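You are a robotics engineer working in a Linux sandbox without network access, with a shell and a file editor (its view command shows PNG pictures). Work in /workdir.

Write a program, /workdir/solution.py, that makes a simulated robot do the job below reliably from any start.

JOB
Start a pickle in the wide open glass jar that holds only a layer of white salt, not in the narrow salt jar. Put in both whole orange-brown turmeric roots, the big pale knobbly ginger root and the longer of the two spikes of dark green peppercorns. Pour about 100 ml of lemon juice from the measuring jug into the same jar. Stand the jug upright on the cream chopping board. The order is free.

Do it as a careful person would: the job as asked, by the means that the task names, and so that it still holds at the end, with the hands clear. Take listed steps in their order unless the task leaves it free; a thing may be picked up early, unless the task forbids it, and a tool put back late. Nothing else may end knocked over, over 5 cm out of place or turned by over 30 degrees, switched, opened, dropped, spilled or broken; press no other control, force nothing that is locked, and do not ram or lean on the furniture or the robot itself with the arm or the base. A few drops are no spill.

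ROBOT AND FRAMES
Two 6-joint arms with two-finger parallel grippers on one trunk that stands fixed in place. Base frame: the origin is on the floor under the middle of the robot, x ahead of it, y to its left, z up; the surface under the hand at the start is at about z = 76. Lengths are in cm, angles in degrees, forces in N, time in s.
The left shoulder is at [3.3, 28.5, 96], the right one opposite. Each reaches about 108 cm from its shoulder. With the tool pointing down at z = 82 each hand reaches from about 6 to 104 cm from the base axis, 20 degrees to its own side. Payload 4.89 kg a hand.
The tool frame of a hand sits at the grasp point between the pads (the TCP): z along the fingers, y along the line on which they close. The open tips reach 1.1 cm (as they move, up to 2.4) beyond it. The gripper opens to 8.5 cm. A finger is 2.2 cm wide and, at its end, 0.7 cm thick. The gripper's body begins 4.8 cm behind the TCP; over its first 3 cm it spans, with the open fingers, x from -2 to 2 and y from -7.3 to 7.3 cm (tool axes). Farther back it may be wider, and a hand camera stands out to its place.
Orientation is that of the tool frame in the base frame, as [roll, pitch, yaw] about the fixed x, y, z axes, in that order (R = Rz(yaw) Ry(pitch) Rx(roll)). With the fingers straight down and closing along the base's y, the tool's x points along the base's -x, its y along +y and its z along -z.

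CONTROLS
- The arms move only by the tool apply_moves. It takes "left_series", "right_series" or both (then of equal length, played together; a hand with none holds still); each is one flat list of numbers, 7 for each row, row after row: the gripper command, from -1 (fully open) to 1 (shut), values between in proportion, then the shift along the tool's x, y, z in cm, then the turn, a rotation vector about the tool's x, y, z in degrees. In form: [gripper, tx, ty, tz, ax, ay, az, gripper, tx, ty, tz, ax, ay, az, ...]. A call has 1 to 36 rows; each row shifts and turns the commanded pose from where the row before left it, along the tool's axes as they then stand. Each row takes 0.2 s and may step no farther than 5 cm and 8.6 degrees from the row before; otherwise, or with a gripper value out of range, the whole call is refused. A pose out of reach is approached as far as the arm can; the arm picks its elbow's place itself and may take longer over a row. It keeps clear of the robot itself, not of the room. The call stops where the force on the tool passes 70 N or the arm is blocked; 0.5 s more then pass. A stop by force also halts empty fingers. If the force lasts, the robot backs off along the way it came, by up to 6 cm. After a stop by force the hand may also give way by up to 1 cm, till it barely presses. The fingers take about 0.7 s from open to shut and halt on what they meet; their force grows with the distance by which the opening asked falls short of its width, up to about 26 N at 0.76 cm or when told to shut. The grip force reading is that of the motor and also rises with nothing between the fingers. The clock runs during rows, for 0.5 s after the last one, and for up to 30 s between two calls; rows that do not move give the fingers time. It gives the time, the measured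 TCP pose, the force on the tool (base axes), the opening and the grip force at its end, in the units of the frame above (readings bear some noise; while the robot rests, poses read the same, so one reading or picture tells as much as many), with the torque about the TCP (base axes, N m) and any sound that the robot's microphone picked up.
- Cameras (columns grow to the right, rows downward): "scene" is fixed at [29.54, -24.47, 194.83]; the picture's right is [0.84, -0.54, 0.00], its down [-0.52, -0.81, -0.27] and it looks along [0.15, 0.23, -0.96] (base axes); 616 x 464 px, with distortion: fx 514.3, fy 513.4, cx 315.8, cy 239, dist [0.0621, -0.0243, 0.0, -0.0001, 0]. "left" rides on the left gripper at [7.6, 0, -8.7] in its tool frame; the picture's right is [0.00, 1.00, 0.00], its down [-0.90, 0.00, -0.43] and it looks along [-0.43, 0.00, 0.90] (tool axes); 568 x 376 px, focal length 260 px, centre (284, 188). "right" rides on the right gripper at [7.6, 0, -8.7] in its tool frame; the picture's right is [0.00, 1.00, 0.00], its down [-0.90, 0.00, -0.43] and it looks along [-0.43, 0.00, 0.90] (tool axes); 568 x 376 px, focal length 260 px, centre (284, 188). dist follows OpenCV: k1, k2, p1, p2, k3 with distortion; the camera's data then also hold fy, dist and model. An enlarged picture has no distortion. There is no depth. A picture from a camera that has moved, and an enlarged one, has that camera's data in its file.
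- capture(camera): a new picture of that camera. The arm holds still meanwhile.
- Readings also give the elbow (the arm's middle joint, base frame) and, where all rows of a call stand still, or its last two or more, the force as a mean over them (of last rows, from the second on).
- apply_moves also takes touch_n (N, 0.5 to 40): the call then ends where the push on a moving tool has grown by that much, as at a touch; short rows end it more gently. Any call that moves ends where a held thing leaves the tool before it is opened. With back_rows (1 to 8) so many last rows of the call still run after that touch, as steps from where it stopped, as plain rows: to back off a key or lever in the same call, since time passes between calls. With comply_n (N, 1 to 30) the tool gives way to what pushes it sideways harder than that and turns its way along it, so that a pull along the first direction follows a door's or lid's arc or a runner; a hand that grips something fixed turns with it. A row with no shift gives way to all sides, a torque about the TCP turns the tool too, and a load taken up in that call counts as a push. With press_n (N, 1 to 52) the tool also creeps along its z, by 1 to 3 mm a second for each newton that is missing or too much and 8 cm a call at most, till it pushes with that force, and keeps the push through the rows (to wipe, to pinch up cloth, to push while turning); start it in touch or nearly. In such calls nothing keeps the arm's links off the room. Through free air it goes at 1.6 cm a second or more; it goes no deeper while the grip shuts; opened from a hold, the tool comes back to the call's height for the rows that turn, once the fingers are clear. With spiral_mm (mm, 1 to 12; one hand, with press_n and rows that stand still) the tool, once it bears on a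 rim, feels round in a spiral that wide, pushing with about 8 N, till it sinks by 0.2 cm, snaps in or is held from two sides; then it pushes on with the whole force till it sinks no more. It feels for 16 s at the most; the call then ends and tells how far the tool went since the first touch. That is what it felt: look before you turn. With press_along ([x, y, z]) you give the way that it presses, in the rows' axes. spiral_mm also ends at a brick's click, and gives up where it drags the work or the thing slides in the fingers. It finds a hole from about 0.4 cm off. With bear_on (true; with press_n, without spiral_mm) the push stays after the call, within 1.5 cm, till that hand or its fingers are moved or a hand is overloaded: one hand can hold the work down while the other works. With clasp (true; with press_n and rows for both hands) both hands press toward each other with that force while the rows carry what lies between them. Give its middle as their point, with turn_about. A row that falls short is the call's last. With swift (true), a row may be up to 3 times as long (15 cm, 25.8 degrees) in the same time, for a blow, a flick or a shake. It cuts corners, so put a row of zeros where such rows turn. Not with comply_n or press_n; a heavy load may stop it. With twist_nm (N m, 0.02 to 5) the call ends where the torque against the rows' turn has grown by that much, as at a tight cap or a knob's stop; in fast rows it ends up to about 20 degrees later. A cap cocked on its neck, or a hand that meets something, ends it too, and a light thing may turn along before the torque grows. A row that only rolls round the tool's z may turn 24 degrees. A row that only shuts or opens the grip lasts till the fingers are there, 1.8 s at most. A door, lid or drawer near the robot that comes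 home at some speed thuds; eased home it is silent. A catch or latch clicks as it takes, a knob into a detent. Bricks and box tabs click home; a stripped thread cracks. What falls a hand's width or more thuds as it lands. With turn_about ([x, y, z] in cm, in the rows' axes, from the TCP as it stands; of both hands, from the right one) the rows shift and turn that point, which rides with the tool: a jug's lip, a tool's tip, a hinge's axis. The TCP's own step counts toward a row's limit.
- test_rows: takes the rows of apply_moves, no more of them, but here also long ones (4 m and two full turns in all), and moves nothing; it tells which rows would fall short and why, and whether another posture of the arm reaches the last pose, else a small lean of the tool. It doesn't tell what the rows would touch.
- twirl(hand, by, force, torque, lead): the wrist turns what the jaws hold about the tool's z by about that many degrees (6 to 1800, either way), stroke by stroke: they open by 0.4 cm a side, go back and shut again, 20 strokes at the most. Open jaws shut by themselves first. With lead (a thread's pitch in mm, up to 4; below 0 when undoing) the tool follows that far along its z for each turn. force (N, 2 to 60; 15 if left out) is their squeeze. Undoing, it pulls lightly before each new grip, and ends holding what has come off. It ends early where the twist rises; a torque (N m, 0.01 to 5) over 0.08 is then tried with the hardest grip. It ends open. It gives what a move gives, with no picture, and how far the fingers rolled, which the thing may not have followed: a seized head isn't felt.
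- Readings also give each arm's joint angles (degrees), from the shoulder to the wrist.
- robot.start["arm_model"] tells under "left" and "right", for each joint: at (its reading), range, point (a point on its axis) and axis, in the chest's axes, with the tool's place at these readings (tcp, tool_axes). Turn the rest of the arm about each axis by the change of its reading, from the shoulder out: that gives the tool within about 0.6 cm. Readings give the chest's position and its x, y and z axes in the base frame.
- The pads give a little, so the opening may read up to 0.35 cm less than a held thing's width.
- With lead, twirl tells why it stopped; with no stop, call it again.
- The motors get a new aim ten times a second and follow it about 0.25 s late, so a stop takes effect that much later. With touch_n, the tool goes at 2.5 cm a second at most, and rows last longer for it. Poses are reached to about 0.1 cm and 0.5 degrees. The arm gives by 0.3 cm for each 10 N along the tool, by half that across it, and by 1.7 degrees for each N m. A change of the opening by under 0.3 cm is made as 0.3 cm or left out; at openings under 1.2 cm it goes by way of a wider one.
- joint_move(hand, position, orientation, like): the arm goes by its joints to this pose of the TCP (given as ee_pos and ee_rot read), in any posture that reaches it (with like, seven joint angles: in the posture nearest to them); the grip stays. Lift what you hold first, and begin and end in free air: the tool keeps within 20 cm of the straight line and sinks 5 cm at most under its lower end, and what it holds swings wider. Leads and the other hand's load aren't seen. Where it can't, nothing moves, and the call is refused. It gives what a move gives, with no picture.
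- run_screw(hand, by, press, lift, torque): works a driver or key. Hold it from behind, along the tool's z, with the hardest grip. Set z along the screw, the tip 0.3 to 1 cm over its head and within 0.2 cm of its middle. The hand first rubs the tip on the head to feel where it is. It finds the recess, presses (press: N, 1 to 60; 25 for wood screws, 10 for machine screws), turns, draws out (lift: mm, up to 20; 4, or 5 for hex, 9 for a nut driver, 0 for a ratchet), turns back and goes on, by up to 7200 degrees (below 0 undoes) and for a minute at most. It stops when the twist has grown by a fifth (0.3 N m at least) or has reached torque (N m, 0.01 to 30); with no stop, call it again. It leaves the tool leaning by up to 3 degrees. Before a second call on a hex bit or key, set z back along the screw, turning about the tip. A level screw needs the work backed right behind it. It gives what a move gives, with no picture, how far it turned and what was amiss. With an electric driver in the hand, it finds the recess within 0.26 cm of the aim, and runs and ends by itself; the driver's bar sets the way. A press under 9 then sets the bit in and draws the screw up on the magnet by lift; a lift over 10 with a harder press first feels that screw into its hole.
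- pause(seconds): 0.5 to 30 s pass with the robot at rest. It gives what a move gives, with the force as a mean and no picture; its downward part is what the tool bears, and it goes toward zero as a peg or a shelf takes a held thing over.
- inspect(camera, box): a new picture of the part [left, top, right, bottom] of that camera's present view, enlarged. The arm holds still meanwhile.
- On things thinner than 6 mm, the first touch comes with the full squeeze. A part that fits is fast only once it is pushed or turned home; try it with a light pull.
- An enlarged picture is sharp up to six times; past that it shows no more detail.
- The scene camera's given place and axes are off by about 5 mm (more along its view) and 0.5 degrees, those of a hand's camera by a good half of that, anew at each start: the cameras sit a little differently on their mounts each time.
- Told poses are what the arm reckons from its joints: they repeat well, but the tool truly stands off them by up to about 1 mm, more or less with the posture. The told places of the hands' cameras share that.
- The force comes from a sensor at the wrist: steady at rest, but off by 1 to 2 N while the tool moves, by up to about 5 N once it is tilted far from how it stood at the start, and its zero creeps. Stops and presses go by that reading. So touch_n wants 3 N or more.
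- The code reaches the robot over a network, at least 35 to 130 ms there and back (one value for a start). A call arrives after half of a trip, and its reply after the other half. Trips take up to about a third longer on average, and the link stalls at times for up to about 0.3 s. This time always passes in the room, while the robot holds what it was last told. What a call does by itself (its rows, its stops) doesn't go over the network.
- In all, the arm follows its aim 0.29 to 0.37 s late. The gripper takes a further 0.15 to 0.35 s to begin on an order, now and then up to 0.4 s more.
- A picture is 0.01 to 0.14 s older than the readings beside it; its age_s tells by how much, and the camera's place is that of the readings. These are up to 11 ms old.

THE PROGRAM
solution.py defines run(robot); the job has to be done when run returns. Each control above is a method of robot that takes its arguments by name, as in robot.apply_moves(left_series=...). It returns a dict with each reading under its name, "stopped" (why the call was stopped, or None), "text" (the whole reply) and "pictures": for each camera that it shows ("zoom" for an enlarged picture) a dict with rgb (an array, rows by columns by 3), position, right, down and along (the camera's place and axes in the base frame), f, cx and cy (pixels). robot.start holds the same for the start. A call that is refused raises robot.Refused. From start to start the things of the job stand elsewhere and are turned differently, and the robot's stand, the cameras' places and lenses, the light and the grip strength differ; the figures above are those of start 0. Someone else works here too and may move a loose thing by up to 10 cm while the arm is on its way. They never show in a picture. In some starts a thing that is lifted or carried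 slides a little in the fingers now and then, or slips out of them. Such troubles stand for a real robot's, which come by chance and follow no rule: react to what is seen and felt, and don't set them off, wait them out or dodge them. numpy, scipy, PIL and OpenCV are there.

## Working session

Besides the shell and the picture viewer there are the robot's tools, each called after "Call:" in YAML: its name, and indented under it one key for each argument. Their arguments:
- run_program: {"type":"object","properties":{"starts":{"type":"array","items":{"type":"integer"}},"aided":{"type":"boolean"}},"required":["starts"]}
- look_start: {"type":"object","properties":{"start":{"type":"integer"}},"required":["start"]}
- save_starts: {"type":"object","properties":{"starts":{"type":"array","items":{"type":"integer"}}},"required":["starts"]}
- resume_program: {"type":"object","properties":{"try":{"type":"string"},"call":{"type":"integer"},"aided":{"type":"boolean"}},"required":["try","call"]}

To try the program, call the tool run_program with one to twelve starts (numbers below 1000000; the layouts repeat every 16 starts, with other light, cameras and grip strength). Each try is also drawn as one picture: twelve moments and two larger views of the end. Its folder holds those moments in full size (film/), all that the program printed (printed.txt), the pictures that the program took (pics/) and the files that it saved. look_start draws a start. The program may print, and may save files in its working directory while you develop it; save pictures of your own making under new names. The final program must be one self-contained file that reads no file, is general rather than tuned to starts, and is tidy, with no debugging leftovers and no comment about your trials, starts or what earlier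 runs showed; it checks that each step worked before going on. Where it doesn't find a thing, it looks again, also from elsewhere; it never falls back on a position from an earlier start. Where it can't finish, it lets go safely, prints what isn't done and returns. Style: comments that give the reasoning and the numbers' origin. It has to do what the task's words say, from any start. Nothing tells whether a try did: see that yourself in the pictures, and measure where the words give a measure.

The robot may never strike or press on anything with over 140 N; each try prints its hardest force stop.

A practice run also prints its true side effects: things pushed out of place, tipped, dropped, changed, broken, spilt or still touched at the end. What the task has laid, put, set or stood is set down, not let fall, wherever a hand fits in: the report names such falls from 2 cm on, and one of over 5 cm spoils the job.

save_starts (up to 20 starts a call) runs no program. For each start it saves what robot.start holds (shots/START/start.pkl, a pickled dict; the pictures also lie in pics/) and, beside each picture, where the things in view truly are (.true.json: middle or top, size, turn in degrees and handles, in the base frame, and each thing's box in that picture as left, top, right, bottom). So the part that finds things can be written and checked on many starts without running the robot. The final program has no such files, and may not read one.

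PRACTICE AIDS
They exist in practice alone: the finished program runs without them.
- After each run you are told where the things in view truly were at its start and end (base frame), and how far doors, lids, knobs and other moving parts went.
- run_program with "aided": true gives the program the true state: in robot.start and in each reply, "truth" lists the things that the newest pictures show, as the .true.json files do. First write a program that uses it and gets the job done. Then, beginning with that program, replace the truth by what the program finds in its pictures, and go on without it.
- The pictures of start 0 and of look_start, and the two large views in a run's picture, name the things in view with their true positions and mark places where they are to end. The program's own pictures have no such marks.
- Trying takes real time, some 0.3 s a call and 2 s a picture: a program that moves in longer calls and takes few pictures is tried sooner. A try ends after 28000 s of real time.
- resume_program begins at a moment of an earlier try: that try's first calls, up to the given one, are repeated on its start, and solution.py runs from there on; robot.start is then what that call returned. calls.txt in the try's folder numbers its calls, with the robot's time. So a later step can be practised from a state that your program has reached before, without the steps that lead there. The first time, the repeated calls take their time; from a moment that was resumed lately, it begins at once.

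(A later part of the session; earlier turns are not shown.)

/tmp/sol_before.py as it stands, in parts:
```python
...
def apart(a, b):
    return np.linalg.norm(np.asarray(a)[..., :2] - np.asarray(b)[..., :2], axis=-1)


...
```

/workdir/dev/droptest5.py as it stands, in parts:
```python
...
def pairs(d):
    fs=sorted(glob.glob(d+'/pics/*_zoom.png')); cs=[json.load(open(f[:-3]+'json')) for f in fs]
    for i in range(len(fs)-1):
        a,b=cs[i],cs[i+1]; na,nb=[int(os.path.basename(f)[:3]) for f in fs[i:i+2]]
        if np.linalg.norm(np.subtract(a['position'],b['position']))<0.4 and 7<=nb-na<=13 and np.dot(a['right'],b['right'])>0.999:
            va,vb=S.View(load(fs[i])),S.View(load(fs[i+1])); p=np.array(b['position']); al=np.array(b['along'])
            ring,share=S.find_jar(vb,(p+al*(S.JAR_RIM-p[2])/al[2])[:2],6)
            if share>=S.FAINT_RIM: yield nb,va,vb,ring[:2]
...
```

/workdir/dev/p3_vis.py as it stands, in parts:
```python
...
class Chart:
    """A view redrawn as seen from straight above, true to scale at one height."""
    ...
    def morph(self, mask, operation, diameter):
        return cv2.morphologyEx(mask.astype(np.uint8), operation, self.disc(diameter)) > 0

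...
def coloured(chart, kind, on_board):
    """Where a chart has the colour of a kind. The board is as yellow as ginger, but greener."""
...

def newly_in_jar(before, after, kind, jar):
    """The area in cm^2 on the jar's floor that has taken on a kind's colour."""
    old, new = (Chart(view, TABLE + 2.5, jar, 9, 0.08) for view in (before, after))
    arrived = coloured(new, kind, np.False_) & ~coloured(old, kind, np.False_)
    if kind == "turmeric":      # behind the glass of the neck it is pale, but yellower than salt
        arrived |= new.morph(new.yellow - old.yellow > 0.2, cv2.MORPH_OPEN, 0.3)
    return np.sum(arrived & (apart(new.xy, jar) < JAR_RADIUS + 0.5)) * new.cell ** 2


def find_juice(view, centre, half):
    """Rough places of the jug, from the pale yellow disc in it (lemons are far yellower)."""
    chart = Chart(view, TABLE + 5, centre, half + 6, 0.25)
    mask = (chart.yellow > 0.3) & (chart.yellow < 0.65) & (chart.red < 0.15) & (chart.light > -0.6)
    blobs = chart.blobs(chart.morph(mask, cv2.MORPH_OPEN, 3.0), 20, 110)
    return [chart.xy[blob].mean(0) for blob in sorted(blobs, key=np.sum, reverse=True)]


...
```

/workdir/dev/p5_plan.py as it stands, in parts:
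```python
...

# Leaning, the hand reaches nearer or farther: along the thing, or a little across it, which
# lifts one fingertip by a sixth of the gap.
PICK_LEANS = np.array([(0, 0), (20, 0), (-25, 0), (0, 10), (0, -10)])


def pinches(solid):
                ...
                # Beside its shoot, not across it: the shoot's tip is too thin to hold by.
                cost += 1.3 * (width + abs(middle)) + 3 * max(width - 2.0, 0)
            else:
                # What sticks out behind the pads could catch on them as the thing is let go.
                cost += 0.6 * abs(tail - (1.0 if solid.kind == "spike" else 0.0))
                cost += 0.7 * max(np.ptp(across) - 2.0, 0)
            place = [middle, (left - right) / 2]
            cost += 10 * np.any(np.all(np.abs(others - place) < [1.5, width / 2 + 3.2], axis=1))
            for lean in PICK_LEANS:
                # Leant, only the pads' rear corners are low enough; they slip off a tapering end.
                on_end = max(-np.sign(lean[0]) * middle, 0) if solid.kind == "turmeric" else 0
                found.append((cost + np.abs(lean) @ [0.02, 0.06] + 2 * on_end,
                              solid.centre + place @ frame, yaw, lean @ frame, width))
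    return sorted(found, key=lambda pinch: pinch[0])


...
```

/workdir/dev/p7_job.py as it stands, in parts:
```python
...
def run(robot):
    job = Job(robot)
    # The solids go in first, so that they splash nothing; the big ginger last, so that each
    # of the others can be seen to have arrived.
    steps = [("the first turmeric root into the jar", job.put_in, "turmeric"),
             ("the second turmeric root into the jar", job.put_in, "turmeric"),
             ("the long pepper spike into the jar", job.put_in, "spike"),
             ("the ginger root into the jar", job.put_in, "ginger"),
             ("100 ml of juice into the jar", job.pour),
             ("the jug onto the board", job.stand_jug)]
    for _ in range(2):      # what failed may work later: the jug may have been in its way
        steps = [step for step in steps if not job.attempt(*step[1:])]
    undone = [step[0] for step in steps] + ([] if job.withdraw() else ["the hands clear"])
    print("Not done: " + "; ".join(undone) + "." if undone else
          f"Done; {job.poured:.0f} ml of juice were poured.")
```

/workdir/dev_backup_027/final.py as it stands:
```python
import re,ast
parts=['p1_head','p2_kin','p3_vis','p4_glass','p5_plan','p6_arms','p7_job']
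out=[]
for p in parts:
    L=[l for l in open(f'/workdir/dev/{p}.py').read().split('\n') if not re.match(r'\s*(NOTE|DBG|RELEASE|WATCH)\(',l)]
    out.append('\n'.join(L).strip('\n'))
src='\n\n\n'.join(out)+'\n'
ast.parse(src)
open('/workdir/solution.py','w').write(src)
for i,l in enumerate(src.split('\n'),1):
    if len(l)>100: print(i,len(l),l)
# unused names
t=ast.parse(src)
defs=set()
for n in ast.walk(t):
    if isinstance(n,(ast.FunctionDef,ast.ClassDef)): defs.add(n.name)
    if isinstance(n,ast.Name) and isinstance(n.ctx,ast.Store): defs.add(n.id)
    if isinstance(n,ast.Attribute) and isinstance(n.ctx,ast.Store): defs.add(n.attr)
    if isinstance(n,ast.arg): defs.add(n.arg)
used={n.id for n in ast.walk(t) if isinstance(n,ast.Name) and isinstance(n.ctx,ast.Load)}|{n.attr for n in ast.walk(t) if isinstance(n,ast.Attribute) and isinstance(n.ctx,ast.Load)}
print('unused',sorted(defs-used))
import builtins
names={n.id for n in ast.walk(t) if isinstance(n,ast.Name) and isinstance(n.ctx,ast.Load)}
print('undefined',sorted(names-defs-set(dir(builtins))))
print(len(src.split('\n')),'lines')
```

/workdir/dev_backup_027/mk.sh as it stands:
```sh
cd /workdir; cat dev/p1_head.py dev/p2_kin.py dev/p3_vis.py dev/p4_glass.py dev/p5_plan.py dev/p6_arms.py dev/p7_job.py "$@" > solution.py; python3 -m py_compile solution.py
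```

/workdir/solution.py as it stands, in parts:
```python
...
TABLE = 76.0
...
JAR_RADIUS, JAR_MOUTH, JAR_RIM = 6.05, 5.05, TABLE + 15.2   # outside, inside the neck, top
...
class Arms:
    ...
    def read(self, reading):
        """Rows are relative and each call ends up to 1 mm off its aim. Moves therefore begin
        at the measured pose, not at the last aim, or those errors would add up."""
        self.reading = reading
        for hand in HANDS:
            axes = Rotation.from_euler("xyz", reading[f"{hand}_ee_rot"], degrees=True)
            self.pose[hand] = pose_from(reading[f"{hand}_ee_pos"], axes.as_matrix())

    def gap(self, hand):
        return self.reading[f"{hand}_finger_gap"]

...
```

```bash
cd /workdir; cat dev/p4_glass.py; cat dev/p6_arms.py; cat dev/droptest4.py
```

```text
# ---------------------------------------------------------------------- seeing the glass
# Glass hardly shows, but a rim is a thin dark line, clearest in the red channel, in which
# the cloth's pattern is faint.

JAR_RING, JUG_RING = 5.1, 4.68      # radii of those lines
JAR_SHOULDER, SHOULDER_RING = TABLE + 10.8, 6.0     # a like line, where the jar begins to narrow
# Shares of the jar's rim: from above more than half shows, from the side a third, and a
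# third is also what an arc of another rim can cover.
PLAIN_RIM, FAINT_RIM = 0.38, 0.25
AROUND = np.arange(-180, 180, 4.0)
OUTWARD = at_height(heading(AROUND), 0.0)


def jug_outline(angle):
    """The radius of the jug's rim by the angle from its spout."""
    return JUG_RING * (1 + 0.205 * np.exp(-(wrap(angle) / 17.5) ** 2))


def juice_radius(level):
    """The jug's inside is a cone; this one agrees with all five marks on its side."""
    return 3.88 + 0.052 * level


def juice_volume(level):
    return np.pi * (juice_radius(level) ** 3 - juice_radius(JUG_FLOOR) ** 3) / (3 * 0.052)


def jug_axes(spout, tilt=0.0):
    """The jug's own axes: x toward the spout, z up along it."""
    return Rotation.from_euler("yz", [tilt, spout], degrees=True).as_matrix()


@dataclass
class Jug:
    foot: np.ndarray        # the middle of its underside
    axes: np.ndarray
    level: float = None     # of the juice, if measured

    def at(self, points):
        return self.foot + np.asarray(points) @ self.axes.T


def line_votes(chart):
    return np.minimum(chart.dip(chart.red + chart.light, 0.6) / 0.3, 1)


def find_rings(view, rings, near, half, scales=(1.0,)):
    """The common axis of some dark rings (height, radius, weight) and the scale at which
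    they fit best, or None. Parts of them may be hidden.

    Votes just inside and outside a ring count against it, so grainy salt scores nothing.
    """
    scores = 0.0
    for z, radius, weight in rings:
        chart = Chart(view, z, near, half + 7, 0.07)
        steps = np.arange(-100, 101) * chart.cell
        off = np.abs(np.hypot(*np.meshgrid(steps, steps)) - radius * np.reshape(scales, (-1, 1, 1)))
        on, beside = (band / band.sum((1, 2), keepdims=True)
                      for band in (off < 0.12, (off > 0.3) & (off < 0.6)))
        votes, in_sight = line_votes(chart), np.maximum(correlate(chart.seen, on.mean(0)), 0.6)
        scores += weight / in_sight * [correlate(votes, kernel) for kernel in on - beside]
    scores *= apart(chart.xy, near) < half
    scale, row, column = np.unravel_index(np.argmax(scores), scores.shape)
    NOTE('rings',scores.max(),scales[scale])
    return (chart.xy[row, column], scales[scale]) if scores.max() > 0.15 else None


def trace(view, points, outward, reach, edge=False):
    """Search across a curve for a dark line or, with edge, for where the yellow ends.

    Returns the points found and how clear each is (0 where the search is out of sight).
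    """
    steps = np.arange(-reach - 0.3, reach + 0.3, 0.02)
    across = points[:, None] + steps[:, None] * outward[:, None]
    tints = cv2.blur(view.sample(across), (3, 1))
    if edge:
        response = (tints[:, 10:-20] - tints[:, 20:-10])[..., YELLOW]
    else:
        red = cv2.blur(tints[..., RED] + tints[..., LIGHT], (7, 1))
        response = np.minimum(red[:, :-30], red[:, 30:]) - red[:, 15:-15]
    response = np.nan_to_num(response)
    return across[np.arange(len(points)), response.argmax(1) + 15], response.max(1)


def find_jar(view, near, half):
    """The likeliest rim of the wide jar as (x, y, radius), and the share of it that shows.

    No other rim here is as wide and high, but from a hand's camera the jar's own shoulder
    looks just as wide, so the two are sought together. The radius is left free, since a
    camera that sits too high or too low makes it seem to differ.
    """
    rings = [(JAR_RIM, JAR_RING, 2 / 3), (JAR_SHOULDER, SHOULDER_RING, 1 / 3)]
    found = find_rings(view, rings, near, half, np.linspace(0.94, 1.06, 9))
    if found is None:
        return None, 0.0
    ring = first = np.append(found[0], found[1] * JAR_RING)

    def misfit(p, points):
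        return np.append(apart(points, p) - p[2], p[2] - first[2])

    for reach in (0.3, 0.15):
        curve = at_height(ring[:2], JAR_RIM) + ring[2] * OUTWARD
        points, clear = trace(view, curve, OUTWARD, reach)
        fit = least_squares(misfit, ring, args=(points[clear > 0.08],), loss="cauchy", f_scale=0.05)
        ring = fit.x
    if abs(ring[2] - JAR_RING) > 0.35:
        return None, 0.0
    in_sight = max(np.isfinite(view.sample(curve[None])).mean(), 0.7)
    NOTE('find_jar',np.sum(np.abs(fit.fun) < 0.08),fit.x,in_sight)
    return ring, np.sum(np.abs(fit.fun) < 0.08) / len(AROUND) / in_sight


def camera_error(looks):
    """How far a hand's camera sits off its told place, in the tool frame.

    Each look is (tool axes, told place, rim as found). From whichever side, the rim is
    truly in one place and of its known size. The mount is good to about 0.5 cm.
    """
    def misfit(p):
        off = [0.1 * p[:3]]
        for axes, told, ring in looks:
            eye = told + axes @ p[:3]
            scale = (eye[2] - JAR_RIM) / (told[2] - JAR_RIM)
            off.append(eye[:2] + scale * (ring[:2] - told[:2]) - p[3:])
            off.append([2 * (scale * ring[2] - JAR_RING)])
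        return np.concatenate(off)

    return least_squares(misfit, [0, 0, 0, *looks[0][2][:2]]).x[:3]


def find_jug(view, near, half, floor):
    """The standing jug, or None. Its spout is where the rim leaves the ring, and opposite
    to that the handle's bend shows as a dark patch 7.6 cm from the axis."""
    found = find_rings(view, [(floor + JUG_RIM, JUG_RING, 1.0)], near, half)
    if found is None:
        return None
    centre = found[0]
    chart = Chart(view, floor + JUG_RIM, centre, 10, 0.07)
    votes = cv2.GaussianBlur(line_votes(chart), (0, 0), 1.5)
    shifts = np.array(list(product(np.arange(-0.3, 0.35, 0.1), repeat=2)))
    bend = np.array([[-7.6, y, JUG_RIM - 1.3] for y in np.linspace(-0.8, 0.8, 8)])
    model = np.concatenate([jug_outline(AROUND)[:, None] * OUTWARD + JUG_RIM * UP, bend])

    def match(spout):
        points = Jug(at_height(centre, floor), jug_axes(spout)).at(model)
        seen_at = view.slide(points[:, :2], points[:, 2:], floor + JUG_RIM) + shifts[:, None]
        cells = np.round((seen_at - chart.xy[0, 0]) / chart.cell).astype(int)
        scores = votes[tuple(np.clip(cells, 0, len(votes) - 1).T)].sum(0)
        return scores.max(), spout, np.argmax(scores)

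    _, spout, shift = max(map(match, AROUND))
    return measure_jug(view, Jug(at_height(centre + shifts[shift], floor), jug_axes(spout)))


def measure_jug(view, guess):
    """Fit a standing jug's place, turn and filling to its rim and the juice's edge, or None.

    Only the part of the edge that is seen through the mouth counts, as the wall bends the
    light. The unknowns are the jug's shift, its turn and the juice's level.
    """
    def moved(p):
        return Jug(guess.foot + p[:3], jug_axes(p[3]) @ guess.axes, p[4])

    def from_axis(jug, points, level):
        """Where the points are seen at a level of the jug, in its own frame."""
        seen_at = view.slide(points[:, :2], points[:, 2:], jug.foot[2] + level)
        return (seen_at - jug.foot[:2]) @ jug.axes[:2, :2]

    def trace_juice(jug, level, reach):
        ring = jug.at(level * UP) + juice_radius(level) * OUTWARD
        points, clear = trace(view, ring, OUTWARD, reach, edge=True)
        return points, clear * (apart(from_axis(jug, ring, JUG_RIM), [0, 0]) < JUG_RING - 0.5)

    def misfit(p, rim, edge):
        rim, edge = from_axis(moved(p), rim, JUG_RIM), from_axis(moved(p), edge, p[4])
        off = np.concatenate([apart(rim, [0, 0]) - jug_outline(bearing(rim.T)),
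                              apart(edge, [0, 0]) - juice_radius(p[4])])
        return np.append(np.arctan(off / 0.1), p[:4] / [2, 2, 0.3, 20])     # strays count little

    p = np.zeros(5)
    p[4] = max(np.arange(0.6, 10.6, 0.2), key=lambda level: trace_juice(guess, level, 0.1)[1].sum())
    for reach in (0.4, 0.4, 0.2):
        jug = moved(p)
        outline = jug.at(jug_outline(AROUND)[:, None] * OUTWARD + JUG_RIM * UP)
        rim, rim_clear = trace(view, outline, OUTWARD @ jug.axes.T, reach)
        edge, edge_clear = trace_juice(jug, p[4], reach)
        rim, edge = rim[rim_clear > 0.15], edge[edge_clear > 0.12]
        fit = least_squares(misfit, p, args=(rim, edge))
        p = fit.x
    close = np.abs(fit.fun[:-4]) < 0.7
    NOTE('measure_jug',len(rim),close[:len(rim)].sum(),len(edge),close[len(rim):].sum(),p,juice_volume(p[4]),rim=rim,edge=edge)
    if close[:len(rim)].sum() < 25 or close[len(rim):].sum() < 10:
        return None
    return moved(p * [1, 1, 0, 1, 1])       # a change in height is the camera's error


# ------------------------------------------------------------------------------ moving

OPEN = 8.5


class Arms:
    """Sends rows and takes pictures; keeps the pose and the asked opening of each hand."""

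    def __init__(self, robot):
        self.robot = robot
        self.pose = {}
        self.read(robot.start)
        self.start_pose = dict(self.pose)
        self.opening = dict.fromkeys(HANDS, OPEN)
        self.camera_shift = {}

    def read(self, reading):
        """Rows are relative and each call ends up to 1 mm off its aim. Moves therefore begin
        at the measured pose, not at the last aim, or those errors would add up."""
        self.reading = reading
        for hand in HANDS:
            axes = Rotation.from_euler("xyz", reading[f"{hand}_ee_rot"], degrees=True)
            self.pose[hand] = pose_from(reading[f"{hand}_ee_pos"], axes.as_matrix())

    def gap(self, hand):
        return self.reading[f"{hand}_finger_gap"]

    def wait(self, seconds):
        self.read(self.robot.pause(seconds=seconds))

    def play(self, hand, poses, **options):
        """One row from each pose to the next. False if the hand stopped or fell short."""
        axes = axes_of(poses)
        back = np.swapaxes(axes[:-1], 1, 2)
        rows = np.column_stack([
            np.full(len(back), 1 - 2 * self.opening[hand] / OPEN),
            np.einsum("nij,nj->ni", back, np.diff(poses[:, :3], axis=0)),
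            Rotation.from_matrix(back @ axes[1:]).as_rotvec(degrees=True)])
        for first in range(0, len(rows), 36):
            series = {f"{hand}_series": rows[first:first + 36].ravel().tolist()}
            self.read(self.robot.apply_moves(**series, **options))
            aim = poses[min(first + 36, len(rows))]
            if self.reading["stopped"] or not alike(aim, self.pose[hand], 1.5, 4):
                return False
        return True

    def follow(self, hand, route, gently=False):
        """Along waypoints that begin at the hand. Gently, for the juice, is half as fast,
        in legs that each start and end softly within one call."""
        if not gently:
            return self.play(hand, along_path(route, 4.5, 8.0))
        poses = along_path(route, 2.4, 6.0)
        legs = int(np.ceil((len(poses) - 1) / 29))
        cuts = np.linspace(0, len(poses) - 1, legs + 1).round().astype(int)
        return all(self.play(hand, along_path(poses[a:b + 1], 2.4, 6.0, eased=True))
                   for a, b in zip(cuts, cuts[1:]))

    def line(self, hand, goal, step=2.0, touch=None):
        """Straight to a pose near by; with touch (N), only until the hand meets something."""
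        start = self.pose[hand]
        goal = np.append(goal[:5], start[5] + wrap(goal[5] - start[5]))
        options = {"touch_n": touch} if touch else {}
        return self.play(hand, along_path([start, goal], step, 7.0), **options)

    def set_fingers(self, hand, opening):
        """Opening 0 grips with the full force. The second row lets the fingers settle."""
        self.opening[hand] = float(np.clip(opening, 0, OPEN))
        self.play(hand, np.array([self.pose[hand]] * 3))

    def hidden(self, hand, load):
        """Convex pieces that cover the gripper and its load in the hand's own camera."""
        half = self.gap(hand) / 2
        tip = fingertip(2 * half)
        pad = list(product((-1.5, 1.5), (half - 0.3, half + 1.8), (tip + 0.4, tip - 4.2)))
        links = [(x, y, z) for x in (-2.3, 2.3) for y, z in (
            (half - 0.3, tip - 3.8), (half + 3.5, tip - 4.3), (7.6, tip - 9.3), (0.3, -7))]
        pieces = [np.array(piece) * [1, side, 1] for piece in (pad, links) for side in (-1, 1)]
        pieces.append(np.array(list(product((-2.3, 2.3), (-4, 4), (-4.5, -7)))))
        if load is not None:
            margins = 0.6 * np.concatenate([np.eye(3), -np.eye(3)])
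            pieces.append(np.concatenate([load.points + margin for margin in margins]))
        return [to_base(self.pose[hand], piece) for piece in pieces]

    def scene(self):
        return View(self.robot.capture(camera="scene")["pictures"]["scene"])

    def look(self, hand, load=None, around=None):
        """A view from a hand's camera; with around (points), enlarged till they fill it."""
        self.wait(0.5)      # the picture is older than the readings, so the hand must rest
        pose = self.pose[hand]
        if around is None:
            picture = self.robot.capture(camera=hand)["pictures"][hand]
        else:
            first = self.robot.start["pictures"][hand]
            size = np.array(first["rgb"].shape[1::-1])
            corners = View(first).pixels(to_base(self.start_pose[hand], to_tool(pose, around)))
            span = size * np.clip((np.ptp(corners, axis=0) / size).max(), 1 / 6, 1)
            corner = np.clip((corners.min(0) + corners.max(0) - span) / 2, 0, size - span)
            box = [int(value) for value in (*corner, *(corner + span))]
            picture = self.robot.inspect(camera=hand, box=box)["pictures"]["zoom"]
        position = picture["position"] + axes_of(pose) @ self.camera_shift.get(hand, np.zeros(3))
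        return View({**picture, "position": position}, self.hidden(hand, load))
"""scores of each kind in each before/after pair, and a montage of the last jar view"""
import sys,glob,json,cv2,numpy as np,os
sys.path.insert(0,'/workdir/dev'); import final_036 as S
def load(f):
    c=json.load(open(f[:-3]+'json')); c={k:(np.array(v) if isinstance(v,list) else v) for k,v in c.items()}
    c['rgb']=cv2.imread(f)[...,::-1].copy(); return c
ims=[]
for d in sys.argv[1:]:
    fs=sorted(glob.glob(d+'/pics/*_zoom.png')); cs=[json.load(open(f[:-3]+'json')) for f in fs]; out=[]; last=None
    for i in range(len(fs)-1):
        a,b=cs[i],cs[i+1]; na,nb=[int(os.path.basename(f)[:3]) for f in fs[i:i+2]]
        if np.linalg.norm(np.subtract(a['position'],b['position']))<0.4 and 7<=nb-na<=13 and np.dot(a['right'],b['right'])>0.999:
            va,vb=S.View(load(fs[i])),S.View(load(fs[i+1])); p=np.array(b['position']); al=np.array(b['along'])
            ring,share=S.find_jar(vb,(p+al*(S.JAR_RIM-p[2])/al[2])[:2],6)
            if share<S.FAINT_RIM: continue
            out.append('%d '%nb+' '.join('%s%.1f'%(k[0],S.newly_in_jar(va,vb,k,ring[:2])) for k in S.THICKNESS)); last=fs[i+1]
    print(d[5:],' | '.join(out))
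    im=cv2.imread(last); h,w=im.shape[:2]; im=cv2.resize(im[int(.1*h):int(.8*h),w//2-int(.35*h):w//2+int(.35*h)],(400,400),interpolation=cv2.INTER_CUBIC)
    im=np.clip(im*1.3,0,255).astype(np.uint8); cv2.putText(im,d[5:],(4,16),0,0.55,(0,255,255),2); ims.append(im)
while len(ims)%4: ims.append(np.zeros_like(ims[0]))
cv2.imwrite('/workdir/dev/m1.png',np.vstack([np.hstack(ims[i:i+4]) for i in range(0,len(ims),4)]))
```

```bash
cd /workdir; cat > dev/droptest6.py <<'EOF'
import sys,numpy as np,cv2
sys.path.insert(0,'/workdir/dev'); import final_036 as S
from droptest5 import pairs
def score(va,vb,kind,jar):
    old,new=(S.Chart(v,S.TABLE+2.5,jar,9,0.08) for v in (va,vb))
    m=S.coloured(new,kind,np.False_)&(old.light-new.light>0.25)
    m0=m.copy()
    if kind=='turmeric':
        g=(new.yellow-old.yellow>0.15)&(new.red-old.red>0.12)
        m=m|new.morph(g,cv2.MORPH_OPEN,0.3)
    ins=(S.apart(new.xy,jar)<S.JAR_RADIUS+0.5)
    return np.sum(m&ins)*0.0064, np.sum(m0&ins)*0.0064
for d in sys.argv[1:]:
    print(d[5:],' | '.join('%d t%.1f/%.1f s%.1f g%.1f'%(n,*score(a,b,'turmeric',j),score(a,b,'spike',j)[0],score(a,b,'ginger',j)[0]) for n,a,b,j in list(pairs(d))[:6]),flush=True)
EOF
ls runs | sed 's/_start.*//' | sort | uniq -c | tail -14; (python3 dev/droptest6.py runs/038_* > /tmp/a.txt &  python3 dev/droptest6.py runs/035_* > /tmp/b.txt; wait); cat /tmp/a.txt /tmp/b.txt
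```

```text
     10 026
      6 027
      1 028
      1 029
      1 030
      8 031
      8 032
      8 033
      4 034
      8 035
      1 036
      1 037
     12 038
      3 039
038_start0 58 t12.0/0.0 s8.1 g22.3 | 85 t0.0/0.0 s5.8 g6.1 | 111 t5.0/4.1 s3.4 g4.7 | 137 t4.0/2.6 s0.5 g1.4
038_start1 58 t4.8/0.0 s14.3 g21.2 | 87 t0.0/0.0 s6.6 g5.8 | 114 t6.8/4.5 s2.2 g2.6 | 139 t11.6/10.3 s1.9 g2.1
038_start10 57 t2.7/0.0 s15.7 g20.3 | 85 t0.3/0.3 s9.2 g9.6 | 112 t8.6/7.4 s4.9 g7.5 | 166 t7.6/6.1 s2.3 g3.7
038_start11 59 t5.6/0.0 s11.8 g21.1 | 87 t0.0/0.0 s5.2 g5.2 | 113 t3.6/2.5 s1.8 g1.9 | 138 t7.2/4.3 s0.9 g1.6
038_start2 59 t5.1/0.0 s15.3 g24.5 | 88 t0.2/0.2 s8.2 g7.6 | 114 t5.6/4.4 s4.6 g5.1 | 139 t13.5/9.5 s2.7 g4.4
038_start3 57 t9.0/0.3 s13.7 g21.4 | 87 t0.0/0.0 s10.1 g10.9 | 113 t6.3/5.1 s0.7 g1.1 | 138 t10.8/7.7 s2.0 g2.7
038_start4 64 t9.0/0.0 s12.1 g25.4 | 91 t0.0/0.0 s9.0 g8.9 | 118 t7.0/3.8 s4.2 g5.8 | 143 t11.4/7.3 s2.5 g3.4
038_start5 58 t8.2/1.7 s5.8 g15.4 | 87 t0.9/0.9 s8.3 g7.4 | 114 t3.9/2.3 s4.4 g4.2 | 140 t4.5/3.9 s0.6 g0.5
038_start6 58 t4.5/0.0 s19.9 g26.2 | 86 t0.0/0.0 s6.5 g6.8 | 112 t5.4/4.0 s4.1 g4.6 | 138 t7.9/4.9 s0.4 g0.7
038_start7 59 t3.8/0.0 s11.9 g21.8 | 87 t0.0/0.0 s7.9 g9.1 | 114 t7.0/6.0 s3.1 g3.1 | 141 t6.6/5.7 s3.4 g5.6
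038_start8 56 t7.3/0.0 s14.1 g23.1 | 86 t0.0/0.0 s8.5 g9.5 | 112 t7.8/6.0 s6.1 g8.0 | 138 t6.4/4.9 s2.6 g2.7
038_start9 56 t5.5/0.0 s14.2 g25.0 | 84 t0.0/0.0 s9.0 g9.9 | 110 t3.8/3.5 s3.9 g4.0 | 137 t5.8/4.6 s1.0 g1.7
035_start100 58 t6.2/4.1 s0.0 g0.0 | 85 t8.0/6.8 s0.1 g0.0 | 113 t1.2/1.1 s4.7 g4.4 | 140 t13.0/4.1 s6.4 g15.9
035_start101 58 t4.0/3.1 s0.0 g0.0 | 86 t5.6/4.4 s0.2 g0.2 | 114 t0.0/0.0 s5.8 g5.1 | 141 t9.6/6.9 s11.7 g13.5
035_start106 58 t6.0/5.0 s0.0 g0.0 | 86 t7.4/6.6 s0.0 g0.0 | 115 t1.1/1.1 s5.6 g5.7 | 141 t10.7/3.6 s12.4 g21.4
035_start122 58 t7.5/6.7 s0.1 g0.0 | 114 t5.7/2.6 s0.0 g0.0 | 140 t2.0/2.0 s5.3 g4.4 | 165 t5.0/1.3 s11.8 g20.2
035_start96 65 t7.3/6.5 s0.0 g0.1 | 94 t4.2/3.0 s0.0 g0.2 | 122 t0.7/0.7 s6.5 g5.6 | 192 t13.2/2.9 s6.9 g22.8
035_start97 57 t0.0/0.0 s0.0 g0.0 | 99 t6.0/5.1 s0.0 g0.0 | 125 t4.6/3.4 s0.0 g0.0 | 150 t0.1/0.1 s2.1 g1.8 | 176 t5.0/1.6 s7.1 g19.7
035_start98 65 t6.1/3.3 s0.0 g0.0 | 93 t7.0/6.1 s0.0 g0.0 | 119 t0.2/0.2 s5.9 g5.8 | 147 t11.6/4.5 s11.0 g19.3
035_start99 58 t6.3/3.7 s0.1 g0.1 | 86 t2.0/0.5 s0.1 g0.1 | 200 t1.5/1.5 s5.4 g4.6 | 226 t5.2/1.5 s6.1 g14.4
```

```bash
cd /workdir; python3 - <<'EOF'
import re
p='dev/p3_vis.py'; s=open(p).read()
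old=s[s.index('def newly_in_jar'):s.index('def find_juice')]
new='''def newly_in_jar(before, after, kind, jar):
    """The area in cm^2 on the jar's floor that has darkened and now has a kind's colour."""
    old, new = (Chart(view, TABLE + 2.5, jar, 9, 0.08) for view in (before, after))
    arrived = coloured(new, kind, np.False_) & (old.light - new.light > 0.25)
    if kind == "turmeric":      # behind the glass of the neck it is pale, but more orange than before
        oranger = (new.yellow - old.yellow > 0.15) & (new.red - old.red > 0.12)
        arrived |= new.morph(oranger, cv2.MORPH_OPEN, 0.3)
    return np.sum(arrived & (apart(new.xy, jar) < JAR_RADIUS + 0.5)) * new.cell ** 2


'''
new=new.replace("# behind the glass of the neck it is pale, but more orange than before","# behind the glass of the neck it is pale, but still adds orange")
s=s.replace(old,new); open(p,'w').write(s)

p='dev/p5_plan.py'; s=open(p).read()
old='''# Leaning, the hand reaches nearer or farther: along the thing, or a little across it, which
# lifts one fingertip by a sixth of the gap.
PICK_LEANS = np.array([(0, 0), (20, 0), (-25, 0), (0, 10), (0, -10)])
'''
new='''# Leaning, the hand reaches nearer or farther: along the thing, or a little across it. That
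# lifts one fingertip by a sixth of the gap, which would roll the wide ginger over.
PICK_LEANS = np.array([(0, 0), (20, 0), (-25, 0), (0, 10), (0, -10)])
'''
assert old in s; s=s.replace(old,new)
old='''            for lean in PICK_LEANS:
'''
new='''            for lean in PICK_LEANS[:3] if solid.kind == "ginger" else PICK_LEANS:
'''
assert old in s; s=s.replace(old,new); open(p,'w').write(s)

p='dev/p7_job.py'; s=open(p).read()
old=s[s.index('    # The solids go in first'):s.index('             ("100 ml of juice')]
new='''    # The solids go in first, so that they splash nothing. The ginger leads: the hand does not
    # fit far into the jar, and the light pieces then have the shortest fall and do not rebound.
    steps = [("the ginger root into the jar", job.put_in, "ginger"),
             ("the long pepper spike into the jar", job.put_in, "spike"),
             ("the first turmeric root into the jar", job.put_in, "turmeric"),
             ("the second turmeric root into the jar", job.put_in, "turmeric"),
'''
s=s.replace(old,new); open(p,'w').write(s)
EOF
python3 dev/final.py; cp solution.py dev/final_040.py
```

```text
unused ['_', 'run']
undefined ['Rotation', 'cv2', 'dataclass', 'least_squares', 'np', 'product', 'trouble']
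1617 lines
```

Call:
run_program:
  starts: [128,129,130,131,132,133,134,135]

```text
start 128: the program ran to its end; ended at 392 s after 185 calls; force stops 0; side effects: none; picture: runs/040_start128/film.png
truly, at the start (base frame, cm): turmeric root middle [25.2, -8.9, 76.8], turned 32.0 degrees; wide jar middle [61.4, 14.3, 83.6], turned 82.0 degrees; turmeric root middle [59.3, -24.4, 76.8], turned -99.0 degrees; ginger root middle [50.5, -33.6, 77.4], turned 96.0 degrees; green pepper spike middle [76.7, -8.7, 77.4], turned -60.0 degrees; measuring jug middle [39.8, -5.8, 81.8], turned -101.0 degrees; chopping board top [79.8, -12.8, 76.8], turned 88.0 degrees; orange lid middle [68.0, -44.0, 88.9], turned 90.0 degrees
truly, at the end (base frame, cm): turmeric root middle [64.2, 14.7, 78.2], turned -104.0 degrees; wide jar middle [61.4, 14.3, 83.6], turned 82.0 degrees; turmeric root middle [59.3, 13.7, 79.1], turned 165.0 degrees; ginger root middle [60.2, 14.2, 78.0], turned 106.0 degrees; green pepper spike middle [62.9, 17.3, 80.6], turned -88.0 degrees; measuring jug middle [77.4, -11.6, 82.6], turned 119.0 degrees; chopping board top [79.8, -12.8, 76.8], turned 88.0 degrees
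truly, parts that move: lighter button slides from 0 (shut) to 4 (open) mm: -0 at the start, -0 to -0 on the way, -0 at the end
Done; 99 ml of juice were poured.

start 129: the program ran to its end; ended at 360 s after 179 calls; force stops 0; side effects: none; picture: runs/040_start129/film.png
truly, at the start (base frame, cm): turmeric root middle [52.6, -17.7, 76.8], turned 98.0 degrees; wide jar middle [71.6, 7.2, 83.6], turned 53.0 degrees; turmeric root middle [68.4, -43.5, 76.8], turned -102.0 degrees; ginger root middle [62.2, -20.5, 77.4], turned -76.0 degrees; green pepper spike middle [93.6, -24.3, 77.4], turned -156.0 degrees; measuring jug middle [46.2, -3.1, 81.8], turned 163.0 degrees; chopping board top [89.8, -22.8, 76.8], turned 88.0 degrees
truly, at the end (base frame, cm): turmeric root middle [68.4, 6.9, 78.8], turned -164.0 degrees; wide jar middle [71.6, 7.2, 83.6], turned 53.0 degrees; turmeric root middle [74.3, 9.0, 78.7], turned 2.0 degrees; ginger root middle [71.1, 7.0, 78.5], turned -62.0 degrees; measuring jug middle [87.1, -21.8, 82.6], turned 140.0 degrees; chopping board top [89.8, -22.8, 76.8], turned 88.0 degrees
truly, parts that move: lighter button slides from 0 (shut) to 4 (open) mm: -0 at the start, -0 to -0 on the way, -0 at the end
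Done; 103 ml of juice were poured.

start 130: the program ran to its end; ended at 383 s after 187 calls; force stops 0; side effects: none; picture: runs/040_start130/film.png
truly, at the start (base frame, cm): turmeric root middle [32.9, -14.4, 76.8], turned -26.0 degrees; wide jar middle [51.4, 7.7, 83.6], turned -140.0 degrees; turmeric root middle [52.9, -22.8, 76.8], turned 74.0 degrees; ginger root middle [53.6, -33.8, 77.4], turned 111.0 degrees; green pepper spike middle [85.3, -17.1, 77.4], turned -29.0 degrees; measuring jug middle [32.8, 0.2, 81.8], turned 0.0 degrees; chopping board top [79.8, -12.7, 76.8], turned 88.0 degrees; orange lid middle [68.0, -44.0, 88.9], turned 90.0 degrees; small pickle jar middle [68.0, -44.0, 82.9], turned 90.0 degrees
truly, at the end (base frame, cm): wide jar middle [51.4, 7.7, 83.6], turned -140.0 degrees; turmeric root middle [49.4, 3.5, 77.5], turned -147.0 degrees; ginger root middle [51.1, 9.1, 78.5], turned -177.0 degrees; green pepper spike middle [54.5, 8.0, 79.9], turned -84.0 degrees; measuring jug middle [79.9, -13.7, 82.6], turned 0.0 degrees; chopping board top [79.8, -12.7, 76.8], turned 88.0 degrees
Done; 103 ml of juice were poured.

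start 131: the program ran to its end; ended at 403 s after 185 calls; force stops 0; side effects: none; picture: runs/040_start131/film.png
truly, at the start (base frame, cm): turmeric root middle [77.9, -6.7, 76.8], turned 139.0 degrees; wide jar middle [56.7, 16.3, 83.6], turned -74.0 degrees; turmeric root middle [48.9, -12.7, 76.8], turned 3.0 degrees; ginger root middle [83.9, -21.2, 77.4], turned -133.0 degrees; green pepper spike middle [91.1, 14.8, 77.4], turned 95.0 degrees; measuring jug middle [66.6, -0.8, 81.8], turned -166.0 degrees; chopping board top [93.8, 12.1, 76.8], turned 133.0 degrees
truly, at the end (base frame, cm): wide jar middle [56.7, 16.3, 83.6], turned -74.0 degrees; turmeric root middle [52.9, 14.6, 77.9], turned 24.0 degrees; ginger root middle [57.8, 17.0, 78.5], turned 117.0 degrees; green pepper spike middle [54.8, 19.1, 79.7], turned 177.0 degrees; measuring jug middle [91.5, 11.6, 82.6], turned 150.0 degrees; chopping board top [93.8, 12.1, 76.8], turned 133.0 degrees
truly, parts that move: lighter button slides from 0 (shut) to 4 (open) mm: -0 at the start, -0 to -0 on the way, -0 at the end
Done; 99 ml of juice were poured.

start 132: the program ran to its end; ended at 495 s after 227 calls; force stops 0; side effects: none; picture: runs/040_start132/film.png
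truly, at the start (base frame, cm): turmeric root middle [62.5, -13.2, 76.8], turned -36.0 degrees; wide jar middle [71.9, 11.9, 83.6], turned -177.0 degrees; turmeric root middle [41.8, -37.9, 76.8], turned 24.0 degrees; ginger root middle [70.4, -23.0, 77.4], turned -10.0 degrees; green pepper spike middle [83.0, -17.9, 77.4], turned -176.0 degrees; measuring jug middle [54.0, -0.9, 81.8], turned -30.0 degrees; chopping board top [89.8, -17.8, 76.8], turned 88.0 degrees
truly, at the end (base frame, cm): wide jar middle [71.9, 11.9, 83.6], turned -177.0 degrees; ginger root middle [72.4, 13.5, 78.5], turned 152.0 degrees; measuring jug middle [86.8, -16.9, 82.6], turned 141.0 degrees; chopping board top [89.8, -17.8, 76.8], turned 88.0 degrees
truly, parts that move: lighter button slides from 0 (shut) to 4 (open) mm: -0 at the start, -0 to -0 on the way, -0 at the end
Done; 104 ml of juice were poured.

start 133: the program ran to its end; ended at 400 s after 184 calls; force stops 0; side effects: none; picture: runs/040_start133/film.png
truly, at the start (base frame, cm): turmeric root middle [45.2, -0.3, 76.8], turned -64.0 degrees; wide jar middle [67.2, 20.9, 83.6], turned -88.0 degrees; turmeric root middle [59.2, -19.8, 76.8], turned -47.0 degrees; ginger root middle [56.5, -2.6, 77.4], turned 44.0 degrees; green pepper spike middle [89.7, -10.4, 77.4], turned 122.0 degrees; measuring jug middle [42.7, 12.9, 81.8], turned -110.0 degrees; chopping board top [84.8, -7.8, 76.8], turned 88.0 degrees; orange lid middle [73.0, -39.0, 88.9], turned 90.0 degrees; green pepper spike middle [69.5, -2.2, 76.5], turned 90.0 degrees; small pickle jar middle [73.0, -39.0, 82.9], turned 90.0 degrees
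truly, at the end (base frame, cm): turmeric root middle [66.4, 25.0, 78.0], turned -88.0 degrees; wide jar middle [67.2, 20.9, 83.6], turned -89.0 degrees; turmeric root middle [71.5, 21.1, 79.0], turned 20.0 degrees; ginger root middle [67.6, 21.8, 78.1], turned -18.0 degrees; green pepper spike middle [67.7, 22.2, 79.0], turned 94.0 degrees; measuring jug middle [81.0, -6.5, 82.6], turned 119.0 degrees; chopping board top [84.8, -7.8, 76.8], turned 88.0 degrees
truly, parts that move: lighter button slides from 0 (shut) to 4 (open) mm: -0 at the start, -0 to -0 on the way, -0 at the end
Done; 90 ml of juice were poured.

start 134: the program ran to its end; ended at 333 s after 155 calls; force stops 0; side effects: none; picture: runs/040_start134/film.png
truly, at the start (base frame, cm): turmeric root middle [35.8, -26.3, 76.8], turned -168.0 degrees; wide jar middle [65.2, 22.4, 83.6], turned -35.0 degrees; turmeric root middle [32.2, -12.4, 76.8], turned 9.0 degrees; ginger root middle [58.5, -23.2, 77.4], turned 16.0 degrees; green pepper spike middle [76.5, -10.8, 77.4], turned -104.0 degrees; measuring jug middle [33.8, 5.5, 81.8], turned 107.0 degrees; chopping board top [79.8, -12.8, 76.8], turned 88.0 degrees; orange lid middle [68.0, -44.0, 88.9], turned 90.0 degrees
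truly, at the end (base frame, cm): turmeric root middle [64.8, 22.3, 80.5], turned 158.0 degrees; wide jar middle [65.2, 22.4, 83.6], turned -35.0 degrees; ginger root middle [64.7, 23.5, 78.1], turned 33.0 degrees; green pepper spike middle [64.8, 24.2, 79.8], turned 35.0 degrees; measuring jug middle [78.1, -12.2, 82.6], turned 105.0 degrees; chopping board top [79.8, -12.8, 76.8], turned 88.0 degrees
truly, parts that move: lighter button slides from 0 (shut) to 4 (open) mm: -0 at the start, -0 to -0 on the way, -0 at the end
Done; 101 ml of juice were poured.

start 135: the program ran to its end; ended at 466 s after 215 calls; force stops 0; side effects: none; picture: runs/040_start135/film.png
truly, at the start (base frame, cm): turmeric root middle [38.4, 8.2, 76.8], turned 31.0 degrees; wide jar middle [60.1, 22.0, 83.6], turned 90.0 degrees; turmeric root middle [28.5, 2.0, 76.8], turned -134.0 degrees; ginger root middle [52.5, -25.2, 77.4], turned 63.0 degrees; green pepper spike middle [71.6, -8.4, 77.4], turned 165.0 degrees; measuring jug middle [50.0, 2.2, 81.8], turned -95.0 degrees; chopping board top [79.8, -12.8, 76.8], turned 88.0 degrees; orange lid middle [68.0, -44.0, 88.9], turned 90.0 degrees; small pickle jar middle [68.0, -44.0, 82.9], turned 90.0 degrees
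truly, at the end (base frame, cm): turmeric root middle [59.7, 21.8, 80.0], turned 79.0 degrees; wide jar middle [60.1, 22.0, 83.6], turned 90.0 degrees; turmeric root middle [57.7, 24.2, 78.1], turned -117.0 degrees; ginger root middle [59.1, 22.3, 78.5], turned -122.0 degrees; measuring jug middle [76.4, -9.9, 82.6], turned 83.0 degrees; chopping board top [79.8, -12.8, 76.8], turned 88.0 degrees
truly, parts that move: lighter button slides from 0 (shut) to 4 (open) mm: -0 at the start, -0 to -0 on the way, -0 at the end
Trouble: the fingers are not flat on the jug's handle and wall.
Done; 96 ml of juice were poured.
```

```bash
cd /workdir; grep -h "^Done\|Not done" runs/03[1-5]_*/printed.txt runs/040_*/printed.txt | grep -o "[0-9]* ml" | sort -n | uniq -c | tr '\n' ';'; echo; python3 dev/jars.py runs/040_*; cat dev/jars.py; ls runs/040_start132; cat runs/040_start132/calls.txt | awk '{print}' | head -5
```

```text
      1 90 ml;      1 91 ml;      2 92 ml;      2 95 ml;      3 96 ml;      1 97 ml;      4 98 ml;      3 99 ml;      2 100 ml;      5 101 ml;      1 102 ml;      3 103 ml;      1 104 ml;      2 107 ml;      2 108 ml;      2 109 ml;      1 110 ml;      1 111 ml;      1 112 ml;      1 119 ml;
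import sys,glob,json,cv2,numpy as np
sys.path.insert(0,'/workdir'); import solution as S
# last view of the jar with an empty hand before the jug is taken
ims=[]
for d in sys.argv[1:]:
    fs=sorted(f for f in glob.glob(d+'/pics/*_zoom.png'))
    best=None
    for f in fs:
        c=json.load(open(f[:-3]+'json'))
        if c['position'][2]>112.6 and c['position'][2]<113.6: best=f
    im=cv2.imread(best); h,w=im.shape[:2]; im=im[:, (w-h)//2:(w+h)//2]; im=cv2.resize(im,(400,400),interpolation=cv2.INTER_AREA)
    cv2.putText(im,d[-7:]+' '+best.split('/')[-1][:3],(4,16),0,0.55,(0,255,255),2); ims.append(im)
while len(ims)%4: ims.append(np.zeros_like(ims[0]))
cv2.imwrite('/workdir/dev/m1.png',np.vstack([np.hstack(ims[i:i+4]) for i in range(0,len(ims),4)]))
calls.txt
film
film.png
pics
printed.txt
solution.py
1 3.5 s apply_moves
2 5.8 s apply_moves
3 5.9 s capture
4 10.1 s apply_moves
5 11.2 s pause
```

View /workdir/dev/m1.png

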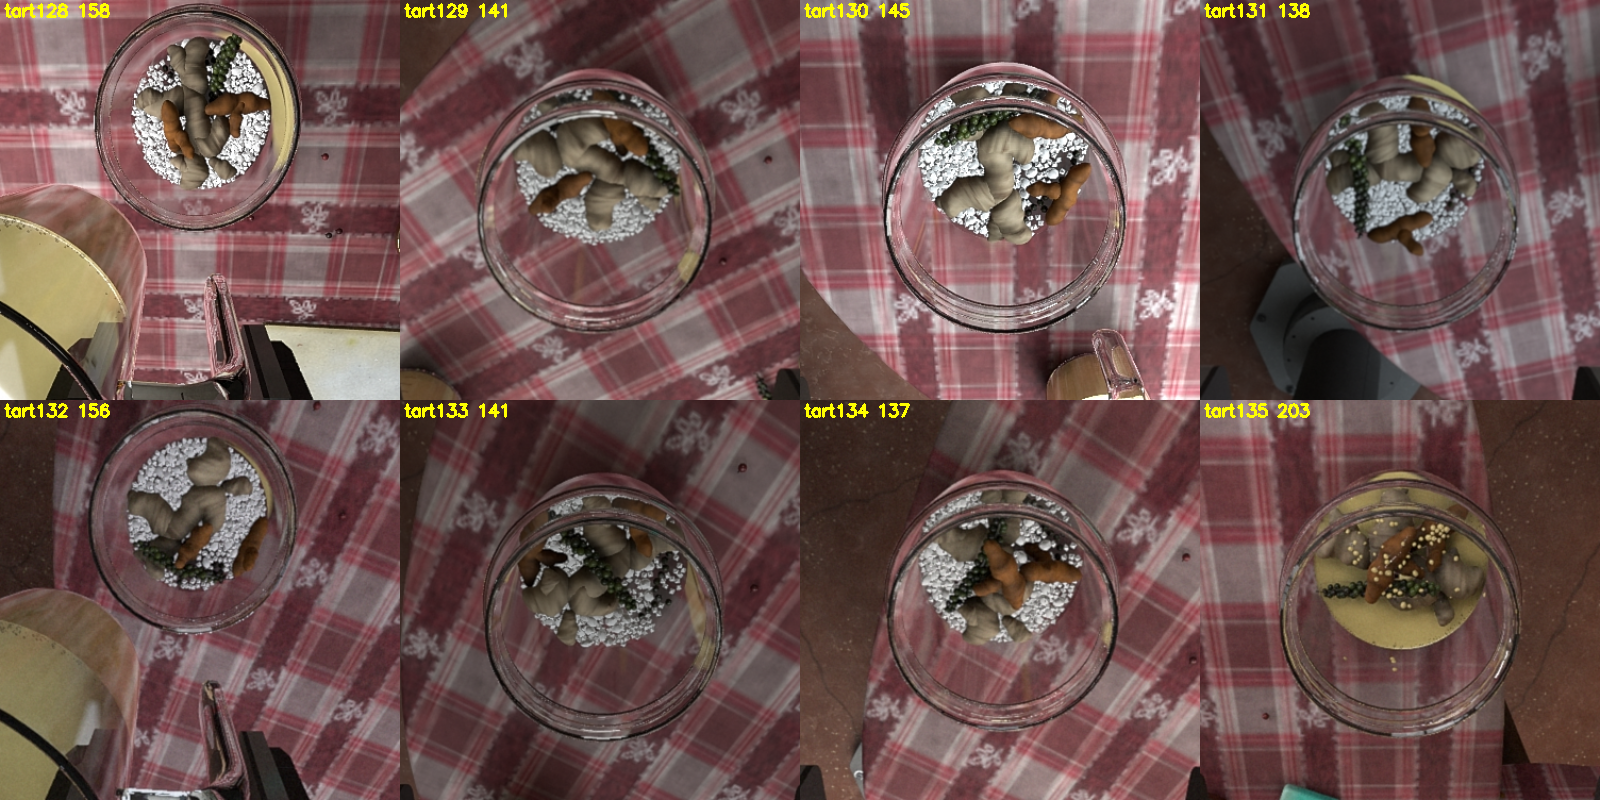

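```bash
cd /workdir; sed -n '150,215p' runs/040_start135/calls.txt | awk '{printf "%s:%s:%s  ",$1,$2,$4} END{print ""}'; echo; sed -n '140,230p' runs/040_start132/calls.txt | awk '{printf "%s:%s:%s  ",$1,$2,$4} END{print ""}'; ls runs/040_start135/pics | grep png | tail -22 | tr '\n' ' '; cat dev/pm.py
```

```text
150:332.8:capture  151:333.8:apply_moves  152:337.3:apply_moves  153:339.7:apply_moves  154:342.7:apply_moves  155:350.6:apply_moves  156:351.6:pause  157:351.7:inspect  158:354.8:apply_moves  159:362.2:apply_moves  160:366.4:apply_moves  161:367.8:apply_moves  162:369.3:apply_moves  163:371.0:apply_moves  164:373.2:apply_moves  165:374.1:apply_moves  166:378.6:apply_moves  167:378.7:capture  168:382.3:apply_moves  169:383.4:pause  170:383.4:inspect  171:386.2:apply_moves  172:387.2:pause  173:387.3:inspect  174:388.7:apply_moves  175:389.7:pause  176:389.8:inspect  177:391.0:pause  178:391.1:inspect  179:394.0:apply_moves  180:395.0:pause  181:395.1:capture  182:396.0:apply_moves  183:399.6:apply_moves  184:401.3:apply_moves  185:404.2:apply_moves  186:411.9:apply_moves  187:412.9:pause  188:413.0:inspect  189:416.1:apply_moves  190:420.1:apply_moves  191:423.8:apply_moves  192:428.6:apply_moves  193:435.3:apply_moves  194:436.4:pause  195:436.4:capture  196:439.5:apply_moves  197:444.8:apply_moves  198:446.6:apply_moves  199:448.1:apply_moves  200:449.6:apply_moves  201:452.0:apply_moves  202:453.3:apply_moves  203:454.4:pause  204:454.4:inspect  205:455.6:apply_moves  206:456.6:pause  207:456.7:inspect  208:457.9:pause  209:458.0:inspect  210:459.3:pause  211:459.3:inspect  212:460.5:pause  213:460.6:capture  214:461.7:apply_moves  215:466.2:apply_moves  

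140:315.6:pause  141:315.7:inspect  142:316.9:pause  143:317.0:inspect  144:319.6:apply_moves  145:320.7:pause  146:320.8:capture  147:321.8:apply_moves  148:325.5:apply_moves  149:327.9:apply_moves  150:330.8:apply_moves  151:335.7:apply_moves  152:336.8:pause  153:336.9:inspect  154:340.1:apply_moves  155:344.1:apply_moves  156:348.6:apply_moves  157:353.5:apply_moves  158:359.1:apply_moves  159:364.3:apply_moves  160:366.1:apply_moves  161:367.6:apply_moves  162:369.1:apply_moves  163:371.4:apply_moves  164:372.8:apply_moves  165:373.9:pause  166:374.0:inspect  167:375.2:pause  168:375.3:inspect  169:377.7:apply_moves  170:378.8:pause  171:378.9:capture  172:379.9:apply_moves  173:383.6:apply_moves  174:385.9:apply_moves  175:388.9:apply_moves  176:393.7:apply_moves  177:394.8:pause  178:394.9:inspect  179:398.1:apply_moves  180:402.2:apply_moves  181:405.3:apply_moves  182:410.0:apply_moves  183:415.6:apply_moves  184:421.1:apply_moves  185:422.9:apply_moves  186:424.4:apply_moves  187:426.1:apply_moves  188:428.4:apply_moves  189:429.8:apply_moves  190:430.9:pause  191:431.0:inspect  192:432.2:pause  193:432.3:inspect  194:433.6:pause  195:433.6:inspect  196:434.9:pause  197:435.0:inspect  198:436.1:pause  199:436.2:capture  200:440.7:apply_moves  201:444.8:apply_moves  202:445.9:pause  203:446.0:capture  204:446.9:apply_moves  205:450.5:apply_moves  206:452.8:apply_moves  207:455.8:apply_moves  208:461.8:apply_moves  209:467.7:apply_moves  210:468.8:pause  211:468.9:capture  212:472.0:apply_moves  213:477.2:apply_moves  214:479.0:apply_moves  215:480.3:apply_moves  216:481.8:apply_moves  217:483.9:apply_moves  218:485.3:apply_moves  219:486.4:pause  220:486.5:inspect  221:487.6:apply_moves  222:488.7:pause  223:488.8:inspect  224:490.0:pause  225:490.1:capture  226:491.2:apply_moves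  227:495.2:apply_moves  
141_zoom.png 143_zoom.png 147_left.png 155_zoom.png 165_left.png 175_zoom.png 178_zoom.png 181_left.png 189_zoom.png 200_scene.png 203_zoom.png 206_zoom.png 209_zoom.png 211_zoom.png 214_left.png 222_zoom.png 230_left.png 240_zoom.png 243_zoom.png 245_zoom.png 247_zoom.png 249_left.png import sys,glob,cv2,numpy as np
d=sys.argv[1]; ids=sys.argv[2].split(','); cols=int(sys.argv[3]) if len(sys.argv)>3 else 4
ims=[]
for i in ids:
    f=glob.glob(f'{d}/pics/{int(i):03d}_*.png')[0]; im=cv2.imread(f); w=1600//cols; im=cv2.resize(im,(w,int(w*376/568)),interpolation=cv2.INTER_AREA)
    cv2.putText(im,f.split('/')[-1][:-4],(4,16),0,0.55,(0,255,255),2); ims.append(im)
while len(ims)%cols: ims.append(np.zeros_like(ims[0]))
cv2.imwrite('/workdir/dev/m.png',np.vstack([np.hstack(ims[i:i+cols]) for i in range(0,len(ims),cols)]))
```

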